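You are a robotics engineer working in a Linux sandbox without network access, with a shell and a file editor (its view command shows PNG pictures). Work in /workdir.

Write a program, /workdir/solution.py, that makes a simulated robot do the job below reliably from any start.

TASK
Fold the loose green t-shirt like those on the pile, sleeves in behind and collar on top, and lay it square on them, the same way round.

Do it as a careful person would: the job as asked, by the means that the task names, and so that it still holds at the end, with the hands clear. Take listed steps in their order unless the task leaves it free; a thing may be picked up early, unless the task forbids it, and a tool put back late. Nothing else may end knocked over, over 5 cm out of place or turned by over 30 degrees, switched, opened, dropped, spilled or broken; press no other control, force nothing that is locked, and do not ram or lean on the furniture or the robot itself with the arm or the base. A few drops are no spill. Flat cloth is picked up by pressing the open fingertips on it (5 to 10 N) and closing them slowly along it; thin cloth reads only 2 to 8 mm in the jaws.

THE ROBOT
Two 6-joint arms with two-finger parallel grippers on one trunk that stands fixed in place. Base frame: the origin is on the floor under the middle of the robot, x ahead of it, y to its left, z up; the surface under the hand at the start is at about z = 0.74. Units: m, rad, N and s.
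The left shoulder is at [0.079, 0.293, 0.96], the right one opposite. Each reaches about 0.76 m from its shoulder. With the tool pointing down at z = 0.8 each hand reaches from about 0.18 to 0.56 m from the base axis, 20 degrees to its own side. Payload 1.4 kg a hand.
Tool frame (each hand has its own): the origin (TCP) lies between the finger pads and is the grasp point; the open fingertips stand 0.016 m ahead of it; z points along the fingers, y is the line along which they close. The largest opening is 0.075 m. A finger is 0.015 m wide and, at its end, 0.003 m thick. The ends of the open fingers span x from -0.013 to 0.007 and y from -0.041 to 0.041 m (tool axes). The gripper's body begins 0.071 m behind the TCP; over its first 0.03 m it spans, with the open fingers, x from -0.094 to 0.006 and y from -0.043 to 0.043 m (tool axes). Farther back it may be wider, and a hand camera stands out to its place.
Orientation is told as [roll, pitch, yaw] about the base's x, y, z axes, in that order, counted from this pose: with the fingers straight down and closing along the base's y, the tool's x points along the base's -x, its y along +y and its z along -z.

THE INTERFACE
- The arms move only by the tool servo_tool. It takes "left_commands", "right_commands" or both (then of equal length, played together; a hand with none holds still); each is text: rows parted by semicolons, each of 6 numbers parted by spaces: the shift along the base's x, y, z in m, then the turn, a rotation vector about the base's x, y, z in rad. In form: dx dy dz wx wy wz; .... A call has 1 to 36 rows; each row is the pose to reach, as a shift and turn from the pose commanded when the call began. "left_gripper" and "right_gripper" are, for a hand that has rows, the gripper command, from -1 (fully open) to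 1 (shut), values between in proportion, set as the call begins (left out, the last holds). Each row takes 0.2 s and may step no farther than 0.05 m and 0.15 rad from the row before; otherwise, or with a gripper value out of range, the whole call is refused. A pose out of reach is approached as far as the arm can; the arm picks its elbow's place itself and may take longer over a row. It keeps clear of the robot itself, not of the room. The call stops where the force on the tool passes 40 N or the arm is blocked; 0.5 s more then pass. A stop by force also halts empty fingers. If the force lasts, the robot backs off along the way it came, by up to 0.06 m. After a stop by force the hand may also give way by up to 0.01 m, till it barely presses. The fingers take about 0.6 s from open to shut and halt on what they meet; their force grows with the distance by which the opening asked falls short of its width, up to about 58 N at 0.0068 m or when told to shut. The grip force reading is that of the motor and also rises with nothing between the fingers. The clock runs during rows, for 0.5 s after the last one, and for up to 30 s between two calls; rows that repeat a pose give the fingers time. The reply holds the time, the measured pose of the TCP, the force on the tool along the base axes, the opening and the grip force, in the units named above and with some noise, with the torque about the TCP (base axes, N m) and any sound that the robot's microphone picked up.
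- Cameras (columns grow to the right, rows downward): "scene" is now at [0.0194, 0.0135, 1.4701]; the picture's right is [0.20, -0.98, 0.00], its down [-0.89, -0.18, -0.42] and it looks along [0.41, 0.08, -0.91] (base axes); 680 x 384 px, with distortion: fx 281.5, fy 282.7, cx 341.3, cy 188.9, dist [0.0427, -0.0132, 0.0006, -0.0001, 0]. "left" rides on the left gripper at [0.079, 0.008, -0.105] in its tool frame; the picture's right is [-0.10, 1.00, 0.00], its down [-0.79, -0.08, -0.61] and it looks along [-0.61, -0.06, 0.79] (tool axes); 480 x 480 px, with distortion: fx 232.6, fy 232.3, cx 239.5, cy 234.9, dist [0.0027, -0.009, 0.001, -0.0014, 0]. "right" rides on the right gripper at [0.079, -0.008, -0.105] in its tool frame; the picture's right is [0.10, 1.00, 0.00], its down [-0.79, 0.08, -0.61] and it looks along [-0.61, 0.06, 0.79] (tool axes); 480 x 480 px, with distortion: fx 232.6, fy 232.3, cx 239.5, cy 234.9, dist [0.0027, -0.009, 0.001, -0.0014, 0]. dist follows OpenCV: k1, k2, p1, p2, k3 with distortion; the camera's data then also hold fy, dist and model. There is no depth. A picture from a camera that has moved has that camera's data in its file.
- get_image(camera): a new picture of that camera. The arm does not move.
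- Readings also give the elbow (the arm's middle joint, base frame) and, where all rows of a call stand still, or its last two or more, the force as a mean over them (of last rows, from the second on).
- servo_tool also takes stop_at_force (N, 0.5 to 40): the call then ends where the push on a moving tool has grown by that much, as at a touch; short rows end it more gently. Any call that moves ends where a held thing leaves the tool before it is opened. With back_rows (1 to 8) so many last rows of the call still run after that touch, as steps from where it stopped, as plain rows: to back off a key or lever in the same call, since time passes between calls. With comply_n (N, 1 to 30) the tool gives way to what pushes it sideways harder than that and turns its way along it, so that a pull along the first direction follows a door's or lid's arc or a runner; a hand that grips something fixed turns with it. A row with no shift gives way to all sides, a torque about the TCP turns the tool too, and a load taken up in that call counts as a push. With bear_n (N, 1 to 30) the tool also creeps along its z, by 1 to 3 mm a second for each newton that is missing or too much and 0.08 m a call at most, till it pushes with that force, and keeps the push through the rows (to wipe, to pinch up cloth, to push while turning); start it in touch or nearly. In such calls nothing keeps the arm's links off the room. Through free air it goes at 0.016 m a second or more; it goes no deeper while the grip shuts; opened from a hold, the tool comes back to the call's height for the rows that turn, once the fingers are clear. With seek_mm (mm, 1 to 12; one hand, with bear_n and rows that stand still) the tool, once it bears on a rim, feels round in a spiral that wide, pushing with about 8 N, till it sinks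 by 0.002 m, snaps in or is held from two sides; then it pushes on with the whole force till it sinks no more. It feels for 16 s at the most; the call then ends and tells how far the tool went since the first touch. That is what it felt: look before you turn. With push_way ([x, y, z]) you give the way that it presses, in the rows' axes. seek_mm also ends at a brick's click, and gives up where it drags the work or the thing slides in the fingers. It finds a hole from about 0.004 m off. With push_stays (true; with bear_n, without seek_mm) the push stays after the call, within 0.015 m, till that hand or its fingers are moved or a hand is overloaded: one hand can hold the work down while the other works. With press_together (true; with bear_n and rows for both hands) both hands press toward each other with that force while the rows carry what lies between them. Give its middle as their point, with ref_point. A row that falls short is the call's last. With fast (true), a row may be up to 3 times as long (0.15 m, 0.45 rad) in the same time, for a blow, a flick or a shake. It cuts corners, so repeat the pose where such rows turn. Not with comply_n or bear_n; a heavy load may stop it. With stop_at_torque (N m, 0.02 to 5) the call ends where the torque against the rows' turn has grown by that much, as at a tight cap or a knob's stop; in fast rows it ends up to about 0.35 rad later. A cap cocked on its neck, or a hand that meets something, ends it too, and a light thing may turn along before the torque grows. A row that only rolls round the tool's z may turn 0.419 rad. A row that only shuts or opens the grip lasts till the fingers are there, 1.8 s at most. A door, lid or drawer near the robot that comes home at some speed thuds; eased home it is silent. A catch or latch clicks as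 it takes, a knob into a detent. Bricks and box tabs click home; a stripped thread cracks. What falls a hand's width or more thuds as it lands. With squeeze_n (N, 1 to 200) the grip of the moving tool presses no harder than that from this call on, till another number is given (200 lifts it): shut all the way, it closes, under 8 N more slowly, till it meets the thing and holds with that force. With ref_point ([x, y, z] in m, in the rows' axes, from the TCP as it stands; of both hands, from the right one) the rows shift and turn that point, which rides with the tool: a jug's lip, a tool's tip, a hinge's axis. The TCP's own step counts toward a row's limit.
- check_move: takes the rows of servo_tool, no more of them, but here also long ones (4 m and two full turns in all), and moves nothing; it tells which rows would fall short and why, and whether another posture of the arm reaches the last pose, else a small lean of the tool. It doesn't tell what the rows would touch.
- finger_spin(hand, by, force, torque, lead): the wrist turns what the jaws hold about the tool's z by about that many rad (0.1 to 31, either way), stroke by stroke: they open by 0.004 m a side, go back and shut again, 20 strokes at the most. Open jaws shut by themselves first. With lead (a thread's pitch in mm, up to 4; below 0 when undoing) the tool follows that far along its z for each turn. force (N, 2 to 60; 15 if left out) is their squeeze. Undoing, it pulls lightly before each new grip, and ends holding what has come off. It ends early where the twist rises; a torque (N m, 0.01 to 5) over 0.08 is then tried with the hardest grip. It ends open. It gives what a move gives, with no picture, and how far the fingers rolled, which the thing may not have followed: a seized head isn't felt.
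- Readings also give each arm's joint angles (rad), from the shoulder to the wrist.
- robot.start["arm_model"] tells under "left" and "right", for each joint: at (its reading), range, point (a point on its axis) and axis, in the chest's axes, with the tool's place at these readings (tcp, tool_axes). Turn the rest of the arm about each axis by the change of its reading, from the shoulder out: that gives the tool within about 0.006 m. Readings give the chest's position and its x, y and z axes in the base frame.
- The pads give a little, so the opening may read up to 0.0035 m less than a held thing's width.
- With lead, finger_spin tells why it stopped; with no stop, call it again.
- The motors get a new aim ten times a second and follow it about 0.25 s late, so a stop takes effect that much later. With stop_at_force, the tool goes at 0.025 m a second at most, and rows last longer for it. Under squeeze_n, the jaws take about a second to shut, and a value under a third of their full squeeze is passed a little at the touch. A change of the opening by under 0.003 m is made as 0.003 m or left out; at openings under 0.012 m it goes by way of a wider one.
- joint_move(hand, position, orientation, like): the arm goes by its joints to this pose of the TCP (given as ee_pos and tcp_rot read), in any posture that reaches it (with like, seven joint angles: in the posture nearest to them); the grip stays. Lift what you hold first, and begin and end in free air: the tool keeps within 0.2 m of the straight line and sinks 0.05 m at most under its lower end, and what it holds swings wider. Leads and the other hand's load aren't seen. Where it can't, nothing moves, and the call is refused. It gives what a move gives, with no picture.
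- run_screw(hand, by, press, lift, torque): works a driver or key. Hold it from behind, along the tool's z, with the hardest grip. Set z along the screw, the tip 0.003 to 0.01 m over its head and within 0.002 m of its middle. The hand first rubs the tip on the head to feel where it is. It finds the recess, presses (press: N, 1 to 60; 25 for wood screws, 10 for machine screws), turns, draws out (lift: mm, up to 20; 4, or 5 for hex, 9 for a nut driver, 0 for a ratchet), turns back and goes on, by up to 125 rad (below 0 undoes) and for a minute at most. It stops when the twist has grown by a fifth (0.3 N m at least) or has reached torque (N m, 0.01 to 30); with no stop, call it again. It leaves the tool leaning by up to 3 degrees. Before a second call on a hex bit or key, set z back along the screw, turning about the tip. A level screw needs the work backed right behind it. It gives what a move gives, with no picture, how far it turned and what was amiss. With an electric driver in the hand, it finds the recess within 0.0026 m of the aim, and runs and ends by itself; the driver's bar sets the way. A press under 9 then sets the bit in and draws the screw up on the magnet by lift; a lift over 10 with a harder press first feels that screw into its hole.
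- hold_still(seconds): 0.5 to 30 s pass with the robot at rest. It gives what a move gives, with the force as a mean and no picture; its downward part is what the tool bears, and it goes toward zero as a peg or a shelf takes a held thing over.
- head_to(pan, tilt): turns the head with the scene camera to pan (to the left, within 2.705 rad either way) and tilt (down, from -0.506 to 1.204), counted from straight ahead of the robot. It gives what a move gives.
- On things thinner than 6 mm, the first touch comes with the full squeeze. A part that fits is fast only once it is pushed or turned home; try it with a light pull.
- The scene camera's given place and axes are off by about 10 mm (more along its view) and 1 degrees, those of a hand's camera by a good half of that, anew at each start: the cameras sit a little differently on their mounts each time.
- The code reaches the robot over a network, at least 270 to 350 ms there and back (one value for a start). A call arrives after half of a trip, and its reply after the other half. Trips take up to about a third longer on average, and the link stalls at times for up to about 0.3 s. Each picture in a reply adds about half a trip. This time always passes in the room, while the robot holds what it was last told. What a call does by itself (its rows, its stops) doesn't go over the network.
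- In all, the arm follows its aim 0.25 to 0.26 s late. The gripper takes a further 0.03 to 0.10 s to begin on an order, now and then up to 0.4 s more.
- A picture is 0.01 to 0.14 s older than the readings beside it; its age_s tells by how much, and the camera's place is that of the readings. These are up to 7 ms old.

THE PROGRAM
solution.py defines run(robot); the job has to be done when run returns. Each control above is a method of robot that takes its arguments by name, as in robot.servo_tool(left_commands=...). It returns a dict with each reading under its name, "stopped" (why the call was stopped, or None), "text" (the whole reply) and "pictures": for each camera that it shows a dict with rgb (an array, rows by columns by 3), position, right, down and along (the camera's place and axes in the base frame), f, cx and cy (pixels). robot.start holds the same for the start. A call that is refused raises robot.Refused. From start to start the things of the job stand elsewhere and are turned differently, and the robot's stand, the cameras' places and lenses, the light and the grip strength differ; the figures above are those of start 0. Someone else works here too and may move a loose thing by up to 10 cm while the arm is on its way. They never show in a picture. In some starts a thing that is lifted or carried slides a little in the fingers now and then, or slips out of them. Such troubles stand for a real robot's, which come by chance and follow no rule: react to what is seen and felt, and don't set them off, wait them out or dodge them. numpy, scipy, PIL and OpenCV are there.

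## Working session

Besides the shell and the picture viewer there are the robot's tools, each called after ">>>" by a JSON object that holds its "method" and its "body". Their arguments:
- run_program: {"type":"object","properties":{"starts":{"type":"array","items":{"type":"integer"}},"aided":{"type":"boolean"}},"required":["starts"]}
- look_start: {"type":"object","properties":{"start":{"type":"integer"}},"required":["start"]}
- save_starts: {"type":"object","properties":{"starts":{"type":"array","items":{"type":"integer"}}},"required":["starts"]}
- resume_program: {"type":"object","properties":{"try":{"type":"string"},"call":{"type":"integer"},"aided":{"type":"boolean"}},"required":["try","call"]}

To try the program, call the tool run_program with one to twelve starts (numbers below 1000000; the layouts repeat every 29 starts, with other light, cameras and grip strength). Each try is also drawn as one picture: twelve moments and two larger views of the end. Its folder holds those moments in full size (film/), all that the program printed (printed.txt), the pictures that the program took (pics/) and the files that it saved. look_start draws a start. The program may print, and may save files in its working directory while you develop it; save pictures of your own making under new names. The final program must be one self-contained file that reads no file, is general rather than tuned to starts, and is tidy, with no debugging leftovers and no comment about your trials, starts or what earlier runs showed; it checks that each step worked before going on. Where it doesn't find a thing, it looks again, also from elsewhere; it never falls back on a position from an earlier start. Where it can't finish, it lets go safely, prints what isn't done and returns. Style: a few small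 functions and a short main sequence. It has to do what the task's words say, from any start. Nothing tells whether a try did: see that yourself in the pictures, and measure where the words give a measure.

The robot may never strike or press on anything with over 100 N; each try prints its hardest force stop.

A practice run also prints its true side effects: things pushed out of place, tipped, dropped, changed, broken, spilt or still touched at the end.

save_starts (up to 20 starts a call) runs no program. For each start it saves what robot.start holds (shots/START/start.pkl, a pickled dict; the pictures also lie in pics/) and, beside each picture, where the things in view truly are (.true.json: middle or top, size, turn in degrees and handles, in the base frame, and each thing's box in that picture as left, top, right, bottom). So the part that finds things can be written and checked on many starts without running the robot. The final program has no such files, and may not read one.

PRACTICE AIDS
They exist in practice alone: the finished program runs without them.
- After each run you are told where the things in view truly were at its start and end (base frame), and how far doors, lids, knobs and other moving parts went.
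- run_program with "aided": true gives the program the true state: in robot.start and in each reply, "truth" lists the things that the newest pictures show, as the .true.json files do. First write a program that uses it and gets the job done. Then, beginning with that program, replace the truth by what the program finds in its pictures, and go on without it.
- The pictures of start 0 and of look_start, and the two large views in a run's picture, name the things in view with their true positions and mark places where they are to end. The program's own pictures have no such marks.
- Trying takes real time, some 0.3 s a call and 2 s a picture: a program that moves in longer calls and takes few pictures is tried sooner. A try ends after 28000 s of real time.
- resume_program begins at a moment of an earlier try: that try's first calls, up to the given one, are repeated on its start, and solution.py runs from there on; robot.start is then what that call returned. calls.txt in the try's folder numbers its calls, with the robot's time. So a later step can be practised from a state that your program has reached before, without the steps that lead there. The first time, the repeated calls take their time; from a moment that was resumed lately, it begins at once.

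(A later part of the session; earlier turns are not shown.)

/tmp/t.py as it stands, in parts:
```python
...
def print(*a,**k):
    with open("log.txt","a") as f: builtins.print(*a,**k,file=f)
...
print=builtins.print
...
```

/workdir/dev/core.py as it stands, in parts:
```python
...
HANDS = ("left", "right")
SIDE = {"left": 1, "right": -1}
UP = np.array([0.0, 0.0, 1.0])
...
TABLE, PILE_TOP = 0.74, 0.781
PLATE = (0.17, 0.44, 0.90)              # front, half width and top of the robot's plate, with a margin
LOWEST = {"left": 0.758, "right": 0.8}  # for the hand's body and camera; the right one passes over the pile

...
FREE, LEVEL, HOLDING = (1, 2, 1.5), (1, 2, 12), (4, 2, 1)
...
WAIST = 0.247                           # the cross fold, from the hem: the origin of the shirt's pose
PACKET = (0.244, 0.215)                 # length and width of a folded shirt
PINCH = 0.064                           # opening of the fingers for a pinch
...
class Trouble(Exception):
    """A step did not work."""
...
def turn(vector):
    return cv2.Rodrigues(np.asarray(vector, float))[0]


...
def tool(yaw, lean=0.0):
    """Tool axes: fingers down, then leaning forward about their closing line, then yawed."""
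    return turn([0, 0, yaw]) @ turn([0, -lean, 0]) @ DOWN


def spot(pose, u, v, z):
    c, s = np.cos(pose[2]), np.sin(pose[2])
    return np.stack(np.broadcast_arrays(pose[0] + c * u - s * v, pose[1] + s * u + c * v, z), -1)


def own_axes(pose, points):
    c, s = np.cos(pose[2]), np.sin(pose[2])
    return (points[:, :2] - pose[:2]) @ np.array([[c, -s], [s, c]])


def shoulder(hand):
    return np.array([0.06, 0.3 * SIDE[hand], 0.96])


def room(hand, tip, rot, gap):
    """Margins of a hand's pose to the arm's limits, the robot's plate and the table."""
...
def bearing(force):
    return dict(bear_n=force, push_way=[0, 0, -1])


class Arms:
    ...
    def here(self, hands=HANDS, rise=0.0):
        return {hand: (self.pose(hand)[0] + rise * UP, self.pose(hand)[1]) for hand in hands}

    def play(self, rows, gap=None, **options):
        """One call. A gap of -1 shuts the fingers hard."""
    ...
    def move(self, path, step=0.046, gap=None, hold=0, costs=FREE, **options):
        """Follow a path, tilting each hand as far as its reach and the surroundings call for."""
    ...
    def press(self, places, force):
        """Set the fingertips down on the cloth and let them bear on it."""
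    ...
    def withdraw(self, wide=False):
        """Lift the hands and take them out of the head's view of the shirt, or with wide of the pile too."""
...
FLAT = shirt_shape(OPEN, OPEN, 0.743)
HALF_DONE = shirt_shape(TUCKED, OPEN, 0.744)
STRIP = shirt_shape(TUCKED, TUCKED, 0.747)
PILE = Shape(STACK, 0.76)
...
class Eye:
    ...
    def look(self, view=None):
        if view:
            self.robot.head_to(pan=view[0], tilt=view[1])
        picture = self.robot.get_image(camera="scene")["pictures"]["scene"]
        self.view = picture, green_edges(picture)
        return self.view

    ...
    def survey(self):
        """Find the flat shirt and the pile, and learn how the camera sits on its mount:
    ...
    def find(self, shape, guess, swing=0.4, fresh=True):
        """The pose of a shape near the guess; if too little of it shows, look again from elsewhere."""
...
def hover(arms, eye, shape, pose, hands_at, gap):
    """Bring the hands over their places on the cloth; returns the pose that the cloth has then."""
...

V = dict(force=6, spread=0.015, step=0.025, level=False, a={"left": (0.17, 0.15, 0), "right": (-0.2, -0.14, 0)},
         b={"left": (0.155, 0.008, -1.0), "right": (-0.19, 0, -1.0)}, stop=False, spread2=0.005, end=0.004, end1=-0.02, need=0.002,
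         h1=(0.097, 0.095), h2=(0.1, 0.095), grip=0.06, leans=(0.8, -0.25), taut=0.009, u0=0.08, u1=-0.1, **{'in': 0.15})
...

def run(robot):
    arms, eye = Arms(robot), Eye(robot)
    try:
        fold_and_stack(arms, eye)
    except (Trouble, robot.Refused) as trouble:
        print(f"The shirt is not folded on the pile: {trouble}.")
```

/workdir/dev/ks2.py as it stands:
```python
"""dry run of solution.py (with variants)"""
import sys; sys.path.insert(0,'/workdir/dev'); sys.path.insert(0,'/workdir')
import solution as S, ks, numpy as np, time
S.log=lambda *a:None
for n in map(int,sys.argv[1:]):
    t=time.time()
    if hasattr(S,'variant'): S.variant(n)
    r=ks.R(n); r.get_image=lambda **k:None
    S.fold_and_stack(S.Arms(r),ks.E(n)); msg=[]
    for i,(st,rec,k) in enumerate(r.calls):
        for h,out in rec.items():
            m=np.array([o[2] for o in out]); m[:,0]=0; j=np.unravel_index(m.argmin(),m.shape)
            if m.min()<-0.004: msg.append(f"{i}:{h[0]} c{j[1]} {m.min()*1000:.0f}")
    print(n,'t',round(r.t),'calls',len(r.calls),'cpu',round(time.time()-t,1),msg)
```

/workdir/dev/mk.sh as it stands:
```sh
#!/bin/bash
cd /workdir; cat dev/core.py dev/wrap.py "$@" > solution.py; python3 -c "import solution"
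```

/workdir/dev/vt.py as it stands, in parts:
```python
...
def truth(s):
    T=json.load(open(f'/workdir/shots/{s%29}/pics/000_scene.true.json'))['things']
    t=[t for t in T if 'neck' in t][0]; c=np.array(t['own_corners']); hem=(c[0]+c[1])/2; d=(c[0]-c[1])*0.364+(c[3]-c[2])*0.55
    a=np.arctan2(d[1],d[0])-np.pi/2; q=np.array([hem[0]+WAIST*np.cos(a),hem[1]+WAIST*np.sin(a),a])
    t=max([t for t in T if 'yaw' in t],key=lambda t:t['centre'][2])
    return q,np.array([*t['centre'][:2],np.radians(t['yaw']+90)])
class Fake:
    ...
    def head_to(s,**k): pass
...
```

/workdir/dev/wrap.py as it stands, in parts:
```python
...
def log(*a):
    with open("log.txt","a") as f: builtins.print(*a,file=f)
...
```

View /workdir/dev/m1.png

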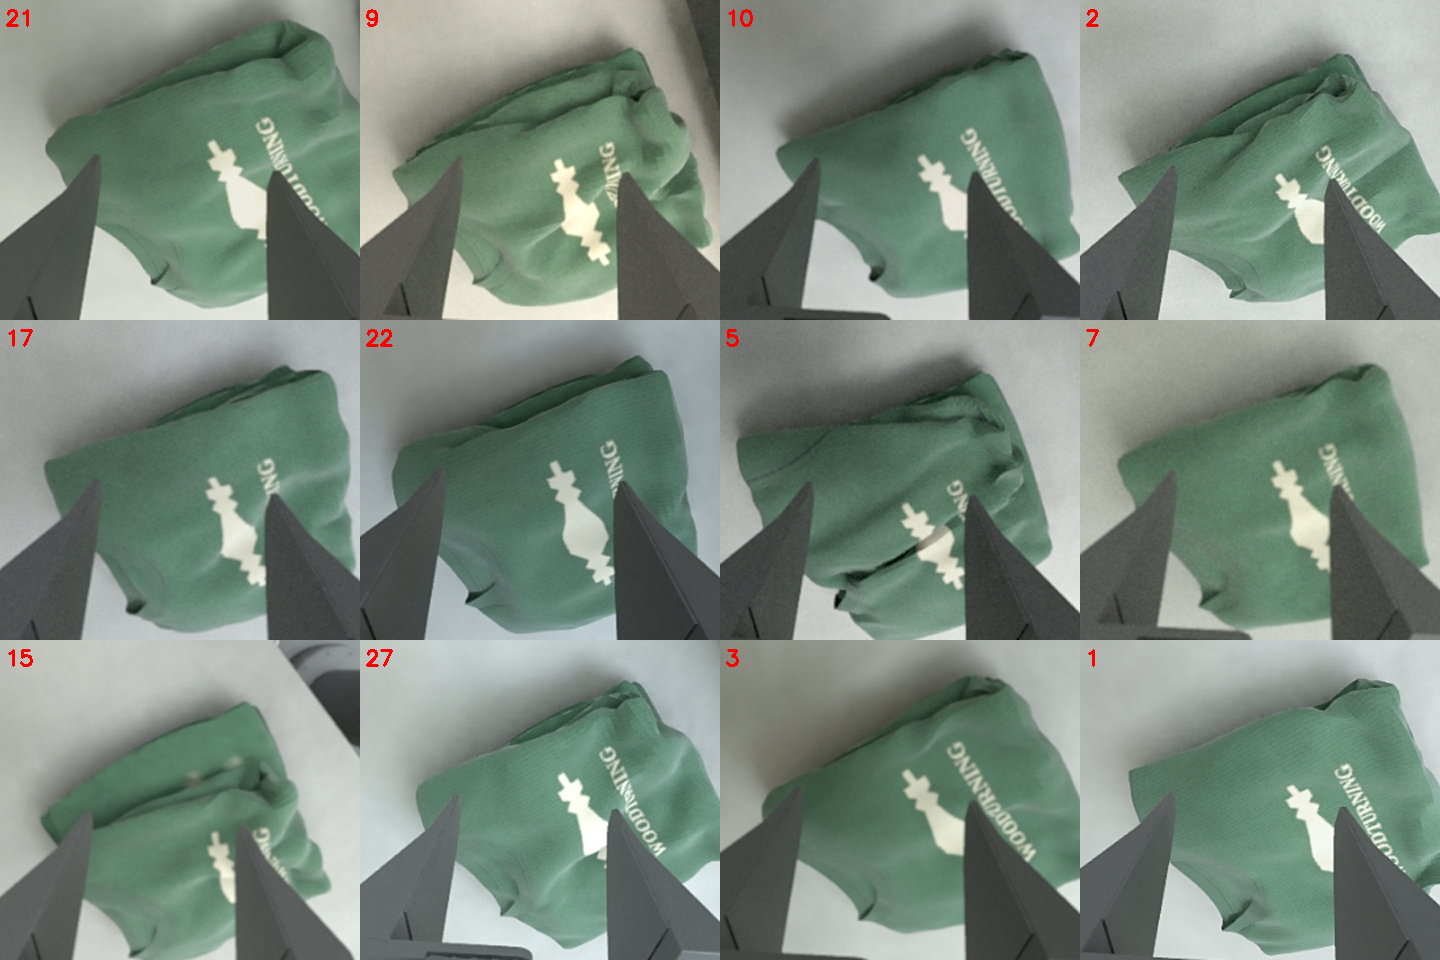

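View /workdir/dev/m.png

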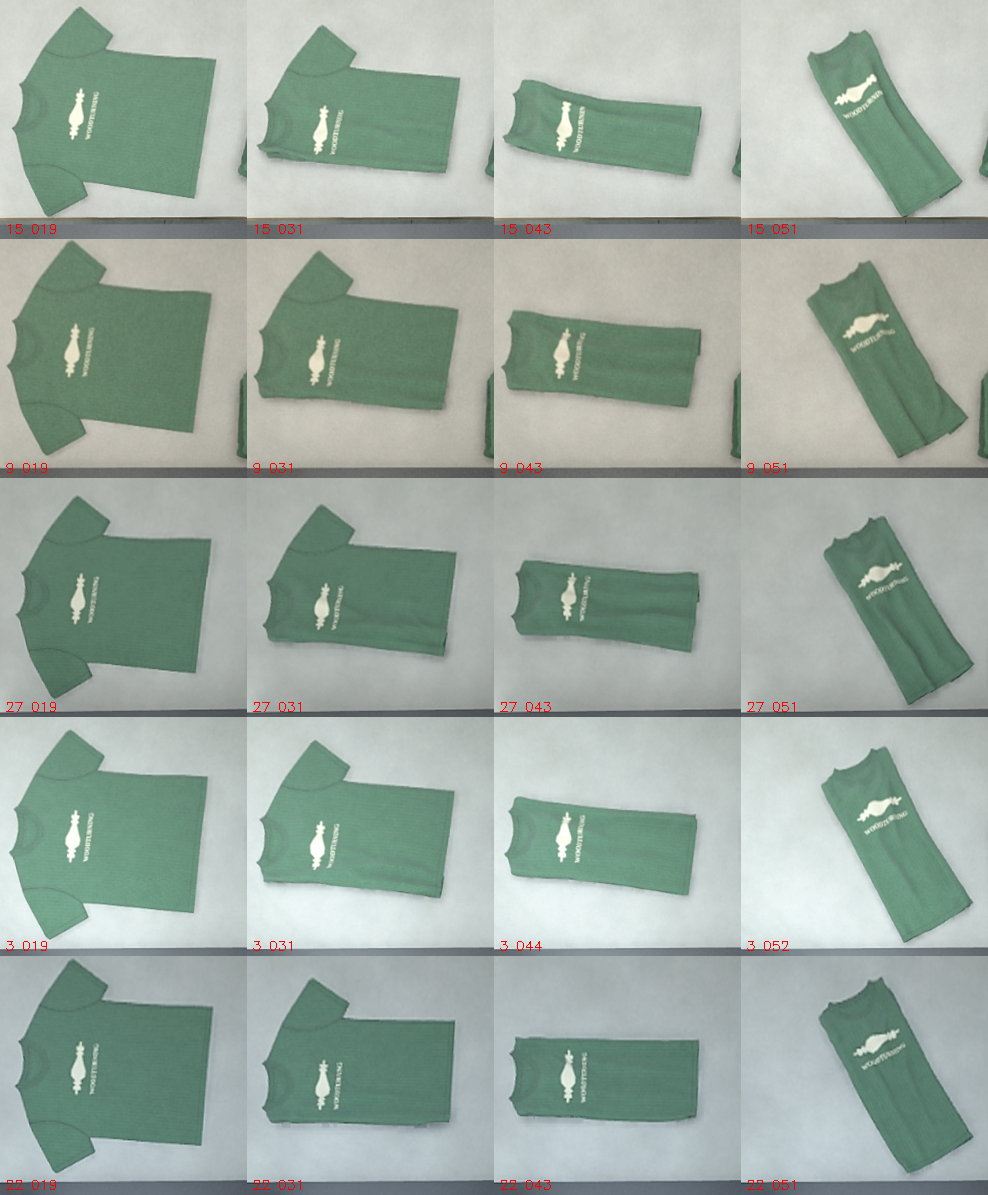

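```bash
cd /workdir/dev; for s in 22 9 15 3; do echo == $s; grep -v "^      >>" ../runs/025_start$s/log.txt | awk '/fold_side/{f=1} /slide/{if(f)exit} f' | cut -c1-260; done
```

```text
== 22
18 servo fold_side/hover t=35.4  | l n12 [0.393 0.33  0.776] e[-1  2  1] w[0 0 0] F[-1.1, 0.0, 1.0] gap 0.0644 | r n12 [ 0.364 -0.075  0.777] e[0 2 2] w[ 0  0 -1] F[-0.1, -0.6, 0.7] gap 0.0647
19 get_i fold_side/hover/moved t=None 
   truth {'centre': [0.479, 0.143, 0.742], 'top_z': 0.747, 'own_corners': [[0.28, -0.097, 0.742], [0.64, -0.131, 0.742], [0.759, 0.244, 0.742], [0.219, 0.291, 0.742]], 'lies_open': 1.0, 'neck': [0.495, 0.365, 0.742]}
20 servo fold_side/pinch/press t=37.6  | l n4 [0.393 0.327 0.752] e[ 0 -1  0] w[0 0 0] F[0.2, -0.3, 0.9] gap 0.0644 | r n4 [ 0.364 -0.077  0.752] e[0 0 0] w[0 0 0] F[0.0, -1.0, 0.6] gap 0.0647
21 servo fold_side/pinch/press t=39.6  | l n6 [0.393 0.326 0.74 ] e[  0  -1 -12] w[0 0 0] F[-3.0, 1.4, 13.3] gap 0.0644 | r n6 [ 0.364 -0.077  0.742] e[  0   0 -11] w[0 0 0] F[-1.4, -0.4, 9.7] gap 0.0647
22 servo fold_side/pinch t=45.4  | l n1 [0.394 0.323 0.74 ] e[ 0 -3  0] w[-1  0  0] F[-1.0, 0.5, 9.2] gap 0.0062 | r n1 [ 0.364 -0.08   0.742] e[ 0 -3  0] w[-1  0  0] F[-0.5, 1.1, 9.4] gap 0.0035
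23 servo fold_side t=48.6  | l n12 [0.543 0.317 0.91 ] e[ 0  2 -3] w[1 0 0] F[-4.4, -0.4, -1.3] gap 0.0043 | r n12 [ 0.512 -0.087  0.907] e[-1  3 -6] w[1 0 0] F[3.9, 2.0, 1.0] gap 0.0035
24 servo fold_side t=52.7  | l n16 [0.373 0.329 0.753] e[-1  0 -1] w[1 0 0] F[1.7, -0.1, -0.8] gap 0.0043 | r n16 [ 0.347 -0.074  0.755] e[3 1 1] w[0 0 1] F[1.2, 1.1, -0.6] gap 0.0035
25 servo fold_side t=53.9  | l n1 [0.373 0.33  0.753] e[0 1 0] w[0 0 0] F[-0.1, 0.0, -1.3] gap 0.0261 | r n1 [ 0.346 -0.074  0.754] e[-1 -1 -1] w[0 0 0] F[2.1, 0.4, -1.8] gap 0.0265
26 servo fold_side/withdraw t=57.3  | l n13 [0.272 0.55  0.92 ] e[2 0 0] w[0 0 0] F[-1.1, -2.3, -0.1] gap 0.0261 | r n13 [ 0.281 -0.331  0.9  ] e[ 1  0 -1] w[-1  0  0] F[-0.3, -0.1, -1.4] gap 0.0265
27 get_i find t=None 
   truth {'centre': [0.466, 0.149, 0.744], 'top_z': 0.767, 'own_corners': [[0.387, -0.103, 0.742], [0.604, -0.117, 0.743], [0.71, 0.263, 0.742], [0.495, 0.275, 0.741]], 'lies_open': 0.77, 'neck': [0.439, 0.371, 0.742]}
   fit ['HALF_DONE'] [0.4319 0.1368] 87.3 seen 1.0
28 servo fold_side/hover t=61.3  | l n13 [0.539 0.318 0.776] e[-2 -2  1] w[0 0 0] F[-2.6, -0.2, 0.5] gap 0.0651 | r n13 [ 0.516 -0.086  0.778] e[-1 -2  3] w[0 0 0] F[-3.8, -1.5, 0.5] gap 0.0647
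29 get_i fold_side/hover/moved t=None 
   truth {'centre': [0.466, 0.149, 0.744], 'top_z': 0.767, 'own_corners': [[0.387, -0.103, 0.742], [0.604, -0.117, 0.743], [0.71, 0.263, 0.742], [0.495, 0.275, 0.741]], 'lies_open': 0.77, 'neck': [0.439, 0.371, 0.742]}
30 servo fold_side/pinch/press t=63.5  | l n4 [0.539 0.319 0.753] e[-1 -1  1] w[0 0 0] F[-1.7, -1.1, 1.0] gap 0.0651 | r n4 [ 0.518 -0.083  0.752] e[1 2 0] w[0 0 0] F[-4.5, -2.6, 0.7] gap 0.0647
31 servo fold_side/pinch/press t=65.5  | l n6 [0.541 0.319 0.741] e[  1  -1 -12] w[-1  0  0] F[-4.7, -0.7, 8.5] gap 0.0651 | r n6 [ 0.517 -0.084  0.742] e[ -1  -2 -10] w[-1  0  0] F[2.0, 1.7, 9.3] gap 0.0647
32 servo fold_side/pinch t=71.3  | l n1 [0.543 0.316 0.74 ] e[ 2 -3  0] w[-1 -1  0] F[3.0, 0.9, 11.4] gap 0.0051 | r n1 [ 0.517 -0.086  0.741] e[-1 -2  0] w[-1  0  0] F[-3.0, -0.8, 8.6] gap 0.0031
33 servo fold_side t=74.8  | l n13 [0.39  0.329 0.906] e[-1  2 -7] w[1 1 1] F[1.8, -0.3, 0.4] gap 0.0051 | r n13 [ 0.368 -0.073  0.905] e[ 1  4 -8] w[2 0 0] F[1.1, 0.6, -0.4] gap 0.0031
34 servo fold_side t=78.6  | l n15 [0.534 0.322 0.754] e[-2  1  0] w[ 0  0 -1] F[-4.2, -1.2, 0.9] gap 0.0051 | r n15 [ 0.513 -0.084  0.756] e[0 0 2] w[ 0  0 -1] F[-3.6, -1.0, 0.3] gap 0.0031
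35 servo fold_side t=79.8  | l n1 [0.535 0.322 0.754] e[1 0 0] w[0 0 0] F[-2.8, -0.1, 1.7] gap 0.0269 | r n1 [ 0.513 -0.085  0.756] e[0 0 0] w[0 0 0] F[-4.6, -1.6, 0.5] gap 0.0261
36 servo fold_side/withdraw t=83.4  | l n13 [0.27  0.552 0.918] e[ 0  2 -3] w[0 0 0] F[-0.3, 0.9, -0.8] gap 0.0269 | r n13 [ 0.28  -0.331  0.899] e[ 0 -1 -1] w[0 0 0] F[0.6, 0.1, -0.3] gap 0.0261
37 get_i find t=None 
   truth {'centre': [0.453, 0.151, 0.747], 'top_z': 0.767, 'own_corners': [[0.399, -0.101, 0.742], [0.478, -0.106, 0.741], [0.407, 0.284, 0.745], [0.512, 0.271, 0.742]], 'lies_open': 0.54, 'neck': [0.463, 0.369, 0.742]}
   fit ['STRIP'] [0.4513 0.1372] 88.1 seen 1.0
== 9
18 servo fold_side/hover t=34.8  | l n12 [0.4   0.337 0.776] e[-2  1  1] w[ 0  0 -1] F[0.2, 0.4, 1.1] gap 0.0644 | r n12 [ 0.358 -0.067  0.777] e[-1  0  1] w[ 0  0 -1] F[0.4, 0.5, 0.0] gap 0.0644
19 get_i fold_side/hover/moved t=None 
   truth {'centre': [0.48, 0.148, 0.742], 'top_z': 0.748, 'own_corners': [[0.275, -0.081, 0.742], [0.63, -0.13, 0.742], [0.76, 0.237, 0.742], [0.226, 0.302, 0.742]], 'lies_open': 1.0, 'neck': [0.502, 0.369, 0.742]}
20 servo fold_side/pinch/press t=37.0  | l n4 [0.404 0.335 0.751] e[ 2 -1 -1] w[0 0 0] F[0.0, 0.6, 0.6] gap 0.0644 | r n4 [ 0.358 -0.068  0.752] e[ 0 -1  0] w[0 0 0] F[0.0, -0.4, 0.1] gap 0.0644
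21 servo fold_side/pinch/press t=39.0  | l n6 [0.404 0.335 0.741] e[  0   0 -10] w[0 0 0] F[-1.7, 0.7, 11.0] gap 0.0644 | r n6 [ 0.359 -0.068  0.745] e[ 0  0 -7] w[0 0 0] F[-1.1, 2.1, 10.1] gap 0.0642
22 servo fold_side/pinch t=44.9  | l n1 [0.401 0.333 0.74 ] e[-3 -1 -1] w[0 1 0] F[-3.4, 1.0, 9.7] gap 0.0034 | r n1 [ 0.365 -0.069  0.744] e[ 6 -1 -1] w[-1 -1  0] F[-0.5, -0.4, 7.5] gap 0.0046
23 servo fold_side t=48.2  | l n12 [0.553 0.318 0.908] e[ 1  1 -5] w[ 0 -1  0] F[-4.2, 0.4, -1.1] gap 0.0032 | r n12 [ 0.502 -0.083  0.907] e[-6  1 -6] w[1 1 0] F[0.9, -0.6, -0.4] gap 0.0046
24 servo fold_side t=52.2  | l n16 [0.384 0.339 0.755] e[2 1 1] w[1 0 0] F[3.0, -0.2, -1.1] gap 0.0032 | r n16 [ 0.34  -0.065  0.754] e[1 0 0] w[0 0 0] F[2.4, 0.8, 0.7] gap 0.0046
25 servo fold_side t=53.4  | l n1 [0.384 0.339 0.755] e[0 0 0] w[0 0 0] F[0.0, -0.3, 0.1] gap 0.0263 | r n1 [ 0.34  -0.065  0.755] e[0 0 0] w[0 0 0] F[-0.7, -1.3, 1.3] gap 0.0265
26 servo fold_side/withdraw t=56.9  | l n13 [0.271 0.549 0.92 ] e[ 1 -1  0] w[0 0 0] F[-1.5, -1.8, -0.6] gap 0.0263 | r n13 [ 0.28  -0.331  0.9  ] e[ 0 -1  0] w[0 0 0] F[1.6, 0.1, -0.7] gap 0.0265
27 get_i find t=None 
   truth {'centre': [0.48, 0.149, 0.745], 'top_z': 0.762, 'own_corners': [[0.398, -0.092, 0.742], [0.59, -0.13, 0.742], [0.733, 0.236, 0.742], [0.51, 0.29, 0.741]], 'lies_open': 0.77, 'neck': [0.477, 0.371, 0.742]}
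   fit ['HALF_DONE'] [0.4443 0.1374] 82.6 seen 0.98
28 servo fold_side/hover t=61.0  | l n13 [0.567 0.312 0.776] e[-1  1  1] w[0 0 0] F[-0.2, 0.5, 0.3] gap 0.0644 | r n13 [ 0.511 -0.09   0.776] e[1 0 1] w[0 0 0] F[-3.9, -2.4, -0.4] gap 0.0645
29 get_i fold_side/hover/moved t=None 
   truth {'centre': [0.48, 0.149, 0.745], 'top_z': 0.762, 'own_corners': [[0.398, -0.092, 0.742], [0.59, -0.13, 0.742], [0.733, 0.236, 0.742], [0.51, 0.29, 0.741]], 'lies_open': 0.77, 'neck': [0.477, 0.371, 0.742]}
30 servo fold_side/pinch/press t=63.3  | l n4 [0.568 0.311 0.753] e[1 0 1] w[0 0 0] F[1.5, -0.1, -0.3] gap 0.0644 | r n4 [ 0.51  -0.089  0.752] e[0 1 0] w[0 0 0] F[-4.9, -2.4, -0.1] gap 0.0645
31 servo fold_side/pinch/press t=65.3  | l n6 [0.568 0.31  0.741] e[  0  -1 -12] w[-1  0  0] F[-1.7, 1.5, 7.4] gap 0.0644 | r n6 [ 0.511 -0.091  0.745] e[ 1 -2 -6] w[-1  0  0] F[-1.6, 0.7, 8.1] gap 0.0644
32 servo fold_side/pinch t=68.0  | l n1 [0.568 0.308 0.739] e[ 0 -2 -2] w[-1  0  0] F[-0.2, -0.3, 8.2] gap 0.0029 | r n1 [ 0.515 -0.091  0.744] e[ 3  0 -1] w[ 0 -1  0] F[2.8, 1.6, 10.9] gap 0.0035
33 servo fold_side t=71.4  | l n13 [0.419 0.332 0.906] e[ 0  2 -7] w[1 0 0] F[2.2, 0.0, -0.3] gap 0.0029 | r n13 [ 0.359 -0.067  0.904] e[-2  3 -9] w[1 1 0] F[2.5, 1.4, 0.5] gap 0.0035
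34 servo fold_side t=75.3  | l n15 [0.564 0.312 0.755] e[0 1 1] w[ 0  0 -1] F[-0.5, -0.1, 0.5] gap 0.0029 | r n15 [ 0.507 -0.09   0.757] e[0 0 3] w[ 0  0 -1] F[-2.0, -0.4, 0.5] gap 0.0035
35 servo fold_side t=76.5  | l n1 [0.563 0.312 0.754] e[ 0  0 -1] w[0 0 0] F[0.8, 0.2, 0.2] gap 0.0269 | r n1 [ 0.506 -0.09   0.756] e[-1  0 -1] w[0 0 0] F[-3.3, -1.5, 0.2] gap 0.0265
36 servo fold_side/withdraw t=80.0  | l n13 [0.271 0.55  0.918] e[ 1  0 -2] w[0 0 1] F[0.7, 0.5, 0.1] gap 0.0269 | r n13 [ 0.281 -0.331  0.899] e[ 1 -1 -1] w[0 0 1] F[3.0, -0.9, 0.9] gap 0.0265
37 get_i find t=None 
   truth {'centre': [0.462, 0.154, 0.748], 'top_z': 0.767, 'own_corners': [[0.403, -0.09, 0.742], [0.472, -0.114, 0.742], [0.476, 0.268, 0.752], [0.525, 0.283, 0.741]], 'lies_open': 0.5, 'neck': [0.499, 0.367, 0.742]}
   fit ['STRIP'] [0.4599 0.1379] 83.8 seen 0.99
== 15
18 servo fold_side/hover t=36.5  | l n12 [0.397 0.341 0.776] e[-2  1  1] w[0 0 0] F[-0.1, 0.3, 1.6] gap 0.0648 | r n12 [ 0.344 -0.063  0.776] e[-1 -1  1] w[ 0  0 -1] F[1.2, 1.5, 0.0] gap 0.0645
19 get_i fold_side/hover/moved t=None 
   truth {'centre': [0.469, 0.151, 0.742], 'top_z': 0.747, 'own_corners': [[0.257, -0.074, 0.742], [0.616, -0.131, 0.742], [0.751, 0.231, 0.742], [0.219, 0.311, 0.742]], 'lies_open': 1.0, 'neck': [0.496, 0.371, 0.742]}
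20 servo fold_side/pinch/press t=38.7  | l n4 [0.398 0.34  0.752] e[-1  0  0] w[0 0 0] F[-0.8, -0.3, 1.1] gap 0.0648 | r n4 [ 0.345 -0.062  0.751] e[ 0 -1 -1] w[0 0 0] F[-1.9, -1.8, 1.0] gap 0.0645
21 servo fold_side/pinch/press t=40.9  | l n6 [0.398 0.34  0.74 ] e[  0   0 -13] w[0 0 0] F[-0.6, 1.7, 10.4] gap 0.0645 | r n6 [ 0.346 -0.062  0.743] e[ 1  0 -8] w[0 0 0] F[-1.9, 0.2, 9.1] gap 0.0645
22 servo fold_side/pinch t=46.8  | l n1 [0.399 0.337 0.74 ] e[ 1 -3  0] w[-1  0  0] F[-0.8, 0.2, 8.6] gap 0.0065 | r n1 [ 0.35  -0.065  0.741] e[ 4 -2 -2] w[-1 -1  0] F[-0.5, 0.3, 9.0] gap 0.0031
23 servo fold_side t=50.0  | l n12 [0.547 0.32  0.911] e[ 0  2 -2] w[0 0 0] F[-3.1, -0.2, -1.4] gap 0.0065 | r n12 [ 0.489 -0.079  0.908] e[-4  4 -5] w[1 1 0] F[-3.4, -0.7, -1.0] gap 0.0031
24 servo fold_side t=54.1  | l n16 [0.379 0.344 0.752] e[ 0  1 -2] w[1 0 0] F[2.3, 0.2, -1.4] gap 0.0065 | r n16 [ 0.324 -0.059  0.753] e[-1  0 -1] w[0 0 0] F[2.4, 2.5, -0.6] gap 0.0031
25 servo fold_side t=55.4  | l n1 [0.378 0.344 0.752] e[-1  0  0] w[0 0 0] F[0.9, 0.6, -0.2] gap 0.0264 | r n1 [ 0.325 -0.058  0.754] e[1 1 1] w[0 0 0] F[-0.7, -2.9, -0.1] gap 0.027
26 servo fold_side/withdraw t=58.8  | l n12 [0.272 0.55  0.921] e[2 0 1] w[0 0 0] F[0.0, -0.3, 0.2] gap 0.0264 | r n12 [ 0.28  -0.331  0.9  ] e[ 0 -1  0] w[0 0 0] F[0.5, 0.7, -0.4] gap 0.027
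27 get_i find t=None 
   truth {'centre': [0.462, 0.153, 0.745], 'top_z': 0.765, 'own_corners': [[0.407, -0.091, 0.742], [0.567, -0.124, 0.743], [0.702, 0.242, 0.742], [0.501, 0.283, 0.741]], 'lies_open': 0.72, 'neck': [0.446, 0.374, 0.742]}
   fit ['HALF_DONE'] [0.413  0.1432] 82.5 seen 0.67
28 servo fold_side/hover t=62.8  | l n13 [0.536 0.316 0.777] e[ 0 -1  2] w[ 0  0 -1] F[-0.4, -0.5, 1.2] gap 0.0645 | r n13 [ 0.479 -0.084  0.777] e[0 1 2] w[0 0 0] F[-0.6, 0.0, 1.7] gap 0.0651
29 get_i fold_side/hover/moved t=None 
   truth {'centre': [0.462, 0.153, 0.745], 'top_z': 0.765, 'own_corners': [[0.407, -0.091, 0.742], [0.567, -0.124, 0.743], [0.702, 0.242, 0.742], [0.501, 0.283, 0.741]], 'lies_open': 0.72, 'neck': [0.446, 0.374, 0.742]}
30 servo fold_side/pinch/press t=65.1  | l n4 [0.536 0.317 0.751] e[ 0  1 -1] w[0 0 0] F[1.4, 0.2, 1.2] gap 0.0645 | r n4 [ 0.479 -0.084  0.752] e[0 0 0] w[0 0 0] F[-0.3, 1.0, 0.9] gap 0.0651
31 servo fold_side/pinch/press t=67.2  | l n6 [0.537 0.316 0.74 ] e[  0  -1 -11] w[-1  0  0] F[1.0, 1.4, 9.9] gap 0.0642 | r n6 [ 0.479 -0.085  0.745] e[ 0 -1 -8] w[0 0 0] F[-1.8, 0.9, 6.9] gap 0.0648
32 servo fold_side/pinch t=73.1  | l n1 [0.539 0.314 0.74 ] e[ 2 -2  0] w[-1  0  0] F[-2.9, 0.4, 9.8] gap 0.0043 | r n1 [ 0.483 -0.086  0.742] e[ 3 -1 -3] w[-1 -1  0] F[-0.2, -1.1, 9.3] gap 0.0047
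33 servo fold_side t=76.6  | l n13 [0.387 0.338 0.905] e[-1  2 -8] w[1 0 0] F[1.8, 0.6, 0.5] gap 0.004 | r n13 [ 0.329 -0.062  0.904] e[-1  2 -9] w[1 1 0] F[1.0, 1.1, -0.1] gap 0.0047
34 servo fold_side t=80.5  | l n15 [0.53  0.319 0.756] e[-3  2  2] w[0 0 0] F[-3.7, 0.0, 0.3] gap 0.004 | r n15 [ 0.472 -0.083  0.756] e[-3  1  2] w[1 0 0] F[-3.5, -2.2, 0.4] gap 0.0047
35 servo fold_side t=81.7  | l n1 [0.531 0.319 0.756] e[ 1  0 -1] w[0 0 0] F[-2.9, 0.3, 0.3] gap 0.026 | r n1 [ 0.473 -0.083  0.756] e[1 0 0] w[0 0 0] F[-3.3, -1.7, 0.3] gap 0.0267
36 servo fold_side/withdraw t=85.2  | l n13 [0.271 0.549 0.919] e[ 1 -1 -1] w[0 0 1] F[-1.0, -2.5, -1.0] gap 0.026 | r n13 [ 0.281 -0.333  0.899] e[ 1 -3 -1] w[0 0 1] F[0.7, 0.6, 0.7] gap 0.0267
37 get_i find t=None 
   truth {'centre': [0.437, 0.161, 0.748], 'top_z': 0.771, 'own_corners': [[0.406, -0.087, 0.742], [0.418, -0.101, 0.741], [0.419, 0.295, 0.746], [0.488, 0.287, 0.753]], 'lies_open': 0.46, 'neck': [0.469, 0.375, 0.742]}
   fit ['STRIP'] [0.4447 0.1456] 79.6 seen 0.69
== 3
18 servo fold_side/hover t=36.9  | l n12 [0.393 0.337 0.775] e[-2  0  0] w[ 0  0 -1] F[-0.7, -0.4, 1.4] gap 0.0647 | r n12 [ 0.362 -0.068  0.778] e[ 1 -2  3] w[0 0 0] F[0.0, 1.2, 1.6] gap 0.065
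19 get_i fold_side/hover/moved t=None 
   truth {'centre': [0.478, 0.154, 0.742], 'top_z': 0.747, 'own_corners': [[0.279, -0.081, 0.742], [0.637, -0.121, 0.742], [0.757, 0.248, 0.742], [0.22, 0.302, 0.742]], 'lies_open': 1.0, 'neck': [0.496, 0.375, 0.742]}
20 servo fold_side/pinch/press t=39.1  | l n4 [0.395 0.336 0.754] e[ 0 -1  2] w[0 0 0] F[-0.5, 0.4, 1.3] gap 0.0647 | r n4 [ 0.36  -0.067  0.751] e[-1 -1 -1] w[0 0 0] F[0.1, -0.1, 0.8] gap 0.065
21 servo fold_side/pinch/press t=41.1  | l n6 [0.395 0.336 0.741] e[  0   0 -12] w[0 0 0] F[-1.5, 1.8, 13.2] gap 0.0646 | r n6 [ 0.359 -0.067  0.742] e[-1  0 -8] w[0 0 0] F[-0.7, -1.5, 8.8] gap 0.065
22 servo fold_side/pinch t=46.9  | l n1 [0.393 0.333 0.74 ] e[-2 -3 -1] w[-1  0  0] F[-1.2, 1.0, 9.2] gap 0.004 | r n1 [ 0.358 -0.07   0.743] e[ 0 -2  0] w[-1  0  0] F[-0.8, 0.0, 9.9] gap 0.0038
23 servo fold_side t=50.3  | l n12 [0.545 0.327 0.909] e[ 1  4 -4] w[0 0 0] F[-0.2, -0.7, -1.4] gap 0.0038 | r n12 [ 0.508 -0.078  0.906] e[-2  3 -7] w[1 0 0] F[-1.1, 0.7, -0.9] gap 0.0038
24 servo fold_side t=54.3  | l n16 [0.375 0.339 0.753] e[ 0  0 -1] w[0 0 0] F[1.8, -0.4, -0.7] gap 0.0038 | r n16 [ 0.343 -0.063  0.756] e[2 1 2] w[1 0 1] F[1.3, 1.1, -0.1] gap 0.0038
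25 servo fold_side t=55.6  | l n1 [0.375 0.339 0.753] e[0 0 0] w[0 0 0] F[-0.3, 0.5, -0.4] gap 0.0269 | r n1 [ 0.343 -0.063  0.756] e[0 0 1] w[0 0 0] F[-1.0, -0.6, -1.1] gap 0.0269
26 servo fold_side/withdraw t=59.0  | l n13 [0.271 0.548 0.922] e[ 1 -2  2] w[0 0 0] F[-1.3, -1.9, -1.4] gap 0.0269 | r n13 [ 0.28  -0.332  0.899] e[ 0 -2 -1] w[-1  0 -1] F[1.1, -0.8, -0.1] gap 0.0269
27 get_i find t=None 
   truth {'centre': [0.477, 0.155, 0.745], 'top_z': 0.764, 'own_corners': [[0.365, -0.09, 0.742], [0.598, -0.121, 0.742], [0.729, 0.253, 0.742], [0.506, 0.285, 0.741]], 'lies_open': 0.78, 'neck': [0.47, 0.376, 0.742]}
   fit ['HALF_DONE'] [0.4407 0.1435] 83.5 seen 1.0
28 servo fold_side/hover t=63.1  | l n13 [0.562 0.321 0.774] e[ 1  2 -1] w[0 0 0] F[-6.0, -1.3, 1.0] gap 0.0649 | r n13 [ 0.511 -0.083  0.777] e[ 0 -1  2] w[0 0 0] F[-1.5, -1.2, 0.6] gap 0.0649
29 get_i fold_side/hover/moved t=None 
   truth {'centre': [0.477, 0.155, 0.745], 'top_z': 0.764, 'own_corners': [[0.365, -0.09, 0.742], [0.598, -0.121, 0.742], [0.729, 0.253, 0.742], [0.506, 0.285, 0.741]], 'lies_open': 0.78, 'neck': [0.47, 0.376, 0.742]}
30 servo fold_side/pinch/press t=65.5  | l n4 [0.56  0.319 0.754] e[-1  1  2] w[0 0 0] F[0.6, 0.4, -0.1] gap 0.0649 | r n4 [ 0.511 -0.08   0.753] e[0 2 1] w[0 0 0] F[2.3, 0.6, 0.1] gap 0.0649
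31 servo fold_side/pinch/press t=67.5  | l n6 [0.561 0.318 0.741] e[  0  -1 -13] w[0 0 0] F[-3.2, 0.7, 8.3] gap 0.0649 | r n6 [ 0.511 -0.082  0.742] e[  0  -1 -11] w[0 0 0] F[3.2, 1.7, 10.4] gap 0.0649
32 servo fold_side/pinch t=73.3  | l n1 [0.558 0.316 0.74 ] e[-2 -3 -1] w[-1  0  0] F[-3.2, -0.7, 9.0] gap 0.0038 | r n1 [ 0.511 -0.083  0.742] e[ 0 -2  0] w[-1  0  0] F[-2.6, -1.0, 10.1] gap 0.0062
33 servo fold_side t=76.6  | l n12 [0.417 0.338 0.905] e[ 4  2 -8] w[ 1 -1  0] F[1.9, 0.4, -0.6] gap 0.0038 | r n12 [ 0.362 -0.063  0.903] e[  1   2 -10] w[1 0 0] F[-0.7, -1.5, -0.9] gap 0.0037
34 servo fold_side t=80.5  | l n15 [0.556 0.32  0.756] e[-2  1  2] w[0 0 0] F[-3.9, -0.6, 0.5] gap 0.0038 | r n15 [ 0.505 -0.082  0.758] e[-1  0  4] w[-1  0  0] F[-3.6, -1.9, 0.1] gap 0.0037
35 servo fold_side t=82.2  | l n1 [0.557 0.32  0.757] e[1 1 0] w[0 0 0] F[-2.8, -0.3, 0.2] gap 0.0268 | r n1 [ 0.506 -0.082  0.758] e[0 0 0] w[0 0 0] F[0.0, -0.6, 0.1] gap 0.0266
36 servo fold_side/withdraw t=85.6  | l n13 [0.271 0.548 0.916] e[ 1 -2 -4] w[0 0 1] F[-0.5, -0.9, -1.6] gap 0.0268 | r n13 [ 0.281 -0.331  0.896] e[ 1 -1 -4] w[0 0 0] F[2.2, -0.6, 0.4] gap 0.0266
37 get_i find t=None 
   truth {'centre': [0.457, 0.158, 0.747], 'top_z': 0.766, 'own_corners': [[0.375, -0.09, 0.742], [0.458, -0.099, 0.741], [0.476, 0.286, 0.745], [0.518, 0.275, 0.741]], 'lies_open': 0.52, 'neck': [0.491, 0.372, 0.742]}
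   fit ['STRIP'] [0.4528 0.1428] 83.3 seen 1.0
```

```bash
cd /workdir/dev; python3 - <<'E'
s=open('core.py').read()
a=s.index('V = dict(force=6'); b=s.index('def run(robot):')
new='''V = dict(force=6, spread=0.015, step=0.025, a={"left": (0.17, 0.15, 0), "right": (-0.2, -0.14, 0)},
         b={"left": (0.155, 0.008, -1.0), "right": (-0.19, 0, -1.0)}, bgap=0.0, stop=False, spread2=0.005, end=0.004, end1=-0.02, need=0.002,
         h1=(0.097, 0.095), h2=(0.1, 0.095), grip=0.062, leans=(0.7, -0.25), taut=0.008, slack=-0.005, toe=0.1, u0=0.1, u1=-0.097,
         top=(0.2, 0.17), inw=(0.165, 0.15), pull=0.006, stroke=0.0, stroke2=0.0, wgap=PINCH)


def snap(arms, *cameras):
    pass


def inspect(arms, pile, full=True):
    pass


def slide(arms, eye, shape, pose, goal, places, gap):
    """Turn and shift the shirt on the table under the fingertips, which draw apart to keep it taut.
    places: (u, v, tool yaw) of each hand."""
    apart = np.subtract(places["left"], places["right"])[:2]
    apart /= np.linalg.norm(apart)

    def hands_at(pose, spread=0.0, heights=dict.fromkeys(HANDS, shape.z - 0.003)):
        return {hand: (spot(pose, *((u, v) + SIDE[hand] * spread * apart), heights[hand]), tool(pose[2] + yaw))
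                for hand, (u, v, yaw) in places.items()}
    pose = hover(arms, eye, shape, pose, hands_at, gap)
    arms.press(hands_at(pose), V["force"])
    heights = {hand: arms.pose(hand)[0][2] for hand in HANDS}
    path = [hands_at(pose + k * (goal - pose), V["spread" if shape is FLAT else "spread2"] * np.sqrt(k), heights) for k in np.linspace(0, 1, 13)[1:]]
    arms.move(path, step=V["step"], costs=LEVEL if gap else FREE, **bearing(V["force"]))


def pinch(arms, grips, thickness):
    """Gather the cloth under each hand into a ridge, till every layer is between the fingers."""
    for attempt in range(3):
        if attempt:
            arms.move([{hand: (tip + 0.035 * UP, rot) for hand, (tip, rot) in grips.items()}], gap=0.074, costs=LEVEL)
        arms.press(grips, 8)
        arms.play([arms.here(grips)], -1, **bearing(8))
        grips = {hand: grip for hand, grip in grips.items() if arms.state[hand + "_finger_gap"] < thickness}
        if not grips:
            return
    if any(arms.state[hand + "_finger_gap"] < thickness / 2 for hand in grips):
        raise Trouble("the fingers could not pinch the cloth")


def fold_side(arms, eye, shape, pose, side, line, end):
    """Lift the shirt by a fold line till that side hangs, and lay it down again so that the side goes under.
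    The hands end by this much inward of where they pinched."""
    def hands_at(pose, inward=0.0, z=0.0, pull=0.0):
        return {hand: (spot(pose, u - WAIST + SIDE[hand] * pull, side * (v - inward), TABLE + z), tool(pose[2]))
                for hand, u, v, inward, z in zip(HANDS, (0.435, 0.03), line, np.broadcast_to(inward, 2), np.broadcast_to(z, 2))}
    pose = hover(arms, eye, shape, pose, hands_at, PINCH)
    pinch(arms, hands_at(pose), V['need'])
    lift = [(0.03, 0.032), (0.08, 0.115), (V['inw'], V['top'])]
    lay = [(np.subtract(V['inw'], 0.025), (0.14, 0.125)), (0.09 + end, 0.07), (0.04 + end, 0.022), (end, 0.014)]
    arms.move([hands_at(pose, *point, V['pull']) for point in lift], step=0.03, hold=1)
    arms.move([hands_at(pose, *point, V['pull']) for point in lay], step=0.02)
    arms.play([arms.here()], 0.025)
    if V['stroke']:
        arms.move([hands_at(pose, end - V['stroke'], 0.018)], step=0.02)
    arms.withdraw()


def carrying(pose, u, z, taut=None, toe=0.0):
    """The hands on the cross fold of a packet. They lean away from each other to leave room,
    and tilt together about the fold, which does not twist it, as far as their reach calls for."""
    def hands(tilt):
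        about = turn(tilt * np.array([np.sin(pose[2]), -np.cos(pose[2]), 0]))
        return {hand: (spot(pose, u, SIDE[hand] * (V['grip'] + (taut or 0)), z), about @ tool(pose[2] - np.pi / 2, lean + SIDE[hand] * toe))
                for hand, lean in zip(HANDS, V['leans'])}

    def cost(tilt):
        return 0.02 * abs(tilt) - sum(np.minimum(room(hand, *place, 0.025), 0).sum() for hand, place in hands(tilt).items())
    return hands(min(np.arange(-0.3, 1.21, 0.05), key=cost) if taut is not None else 0)


def overreach(pile):
    """How far the left arm falls short of laying the packet on the pile."""
    offsets = spot(pile, np.array([V['u0'], V['u1']]), V['grip'], PILE_TOP + np.array([0.25, 0.02])) - shoulder("left")
    return np.hypot(np.hypot(*offsets[:, :2].T) - 0.02, offsets[:, 2]).max() - 0.745


def push_pile(arms, pile, shift):
    """Push the pile to its left (below 0: right) by its lowest shirt, with both fingertips of the right hand."""
    way = np.sign(shift)
    contact = 0.006 - way * (PACKET[1] / 2 + 0.007)
    rot = tool(pile[2] - way * np.pi / 2, -0.22)

    def at(v, z):
        return {"right": (spot(pile, -0.004, v, TABLE + z), rot)}
    clear = contact - way * 0.035
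    arms.move([at(clear, 0.16), at(clear, 0.04)], gap=0.074, costs=LEVEL)
    arms.move([at(clear, 0.011), at(contact + shift, 0.011)], step=0.012, costs=LEVEL)
    arms.move([at(clear + shift, 0.015), at(clear + shift, 0.16)], costs=LEVEL)
    arms.withdraw(wide=True)


def bring_in_reach(arms, eye, pile):
    """Push the pile closer if the left arm does not reach over it; returns its pose."""
    for _ in range(3):
        if overreach(pile) < 0:
            return pile
        closer = [np.r_[spot(pile, 0, v, 0)[:2], pile[2]] for v in np.arange(0.01, 0.35, 0.005)]
        goal = min(closer, key=lambda pose: abs(overreach(pose) + 0.02))
        push_pile(arms, pile, np.linalg.norm(goal - pile))
        pile = eye.find(PILE, goal)
    raise Trouble("the pile is out of reach")


def landing(pile):
    """The path that lays the hanging packet on the pile, from the far edge toward the near one."""
    start, end = V['u0'], V['u1']
    pile = pile + [max(PLATE[0] + 0.01 - spot(pile, end, V['grip'] + V['taut'], 0)[0], 0), 0, 0]
    descent = [(start, 0.26), (start, 0.22), (start - 0.02, 0.19), (start - 0.06, 0.145), (start - 0.105, 0.1), (end + 0.03, 0.05), (end, 0.035), (end, 0.022)]
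    ease = [0, 0, 0, 0, 0.3, 0.8, 1, 1]
    return [carrying(pile, u, PILE_TOP + z, V['slack'] + k * (V['taut'] - V['slack']), (1 - k) * V['toe']) for (u, z), k in zip(descent, ease)]


def fold_onto_pile(arms, eye, pose, pile):
    """Pick the strip up by its waist, so that it hangs doubled, and lay it on the pile; returns the pile's pose."""
    def hands_at(pose):
        return carrying(pose, 0, TABLE + 0.005)
    eye.robot.head_to(pan=-0.35, tilt=1.15)
    eye.look()
    pose = hover(arms, eye, STRIP, pose, hands_at, V['wgap'])
    path = landing(pile)
    pinch(arms, hands_at(pose), 0.0045)
    arms.move([carrying(pose, 0, 0.78, -0.012)], costs=HOLDING)
    arms.move([carrying(pose, 0, 1.045, V['slack'], V['toe']), path[0]], step=0.04, hold=1, costs=HOLDING)
    eye.look()
    arms.move(path[1:], step=0.02, hold=1, costs=HOLDING)
    arms.play([arms.here()], 0.025)
    if V['stroke2']:
        back = np.array([-np.cos(pile[2]), -np.sin(pile[2]), 0.3]) * min(V['stroke2'], max(arms.pose("left")[0][0] - PLATE[0], 0))
        arms.move([{hand: (tip + back, rot) for hand, (tip, rot) in arms.here().items()}], step=0.02)
    return pile


def fold_and_stack(arms, eye):
    arms.withdraw(wide=True)
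    shirt, pile = eye.survey()

    # With the collar to the left, each arm has one end of a side's fold line in reach.
    goal = np.array([0.47, np.clip(PILE.at(pile)[:, 1].max() + 0.33, 0.14, 0.18), 1.52])
    slide(arms, eye, FLAT, shirt, goal, V["a"], 0.0)
    arms.withdraw()
    shirt = eye.find(FLAT, goal)
    fold_side(arms, eye, FLAT, shirt, 1, V['h1'], V['end1'])
    shirt = eye.find(HALF_DONE, shirt)
    fold_side(arms, eye, HALF_DONE, shirt, -1, V['h2'], V['end'])
    shirt = eye.find(STRIP, shirt)

    # With the collar ahead again, the arms stand side by side for the cross fold.
    goal = np.array([0.45, np.clip(PILE.at(pile)[:, 1].max() + 0.23, 0.02, 0.07), 0.45])
    slide(arms, eye, STRIP, shirt, goal, V["b"], V['bgap'])
    arms.withdraw(wide=True)
    shirt, home = eye.find(STRIP, goal), eye.find(PILE, pile, fresh=False)
    if V['stop']: return
    pile = bring_in_reach(arms, eye, home)
    pile = fold_onto_pile(arms, eye, shirt, pile)
    arms.withdraw(wide=True)
    eye.look()
    back = own_axes(pile, home[None])[0, 1]
    if back < -0.02:
        push_pile(arms, pile, back)
        eye.look()
        pile = home
    inspect(arms, pile)


'''
s=s[:a]+new+s[b:]
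s=s.replace('LOWEST = {"left": 0.758, "right": 0.8}','LOWEST = {"left": 0.758, "right": 0.795}')
open('core.py','w').write(s)
E
cat > var.py <<'E'
ORDER=[9,2,5,15,27,3,4,23,16,19,14,20]
def variant(n):
    k=ORDER.index(n)
    V.update(stroke=(0,0.04)[k%2],stroke2=(0,0.03)[k//2%2])
    if k%3: V.update(bgap=0.074,b={"left": (0.155, 0.008, 0), "right": (-0.19, -0.012, 0)})
    else: V.update(bgap=0,b={"left": (0.155, 0.008, -1.0), "right": (-0.19, 0, -1.0)})
    log(V)
E
./mk.sh dev/var.py; python3 ks2.py 9 2 5 15 27 3 4 23 16 19 14 20; python3 - <<'E'
import sys; sys.path.insert(0,'/workdir/dev')
import core,vt
print({s:round(core.overreach(vt.truth(s)[1])*1000) for s in range(29)})
E
```

```text
9 t 110 calls 37 cpu 0.6 []
2 t 115 calls 39 cpu 0.7 []
5 t 114 calls 38 cpu 0.6 []
15 t 116 calls 40 cpu 0.6 []
27 t 110 calls 37 cpu 0.5 []
3 t 115 calls 39 cpu 0.7 []
4 t 145 calls 46 cpu 0.8 []
23 t 147 calls 48 cpu 0.8 []
16 t 140 calls 45 cpu 0.7 []
19 t 147 calls 47 cpu 0.7 []
14 t 147 calls 46 cpu 0.7 []
20 t 146 calls 48 cpu 0.7 []
{0: -49, 1: -17, 2: -73, 3: -22, 4: 46, 5: -54, 6: -31, 7: -51, 8: -7, 9: -107, 10: -76, 11: -53, 12: 0, 13: -1, 14: 140, 15: -27, 16: 38, 17: -48, 18: -30, 19: 55, 20: 22, 21: -146, 22: -57, 23: 55, 24: -12, 25: -19, 26: -92, 27: -29, 28: -1}
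```

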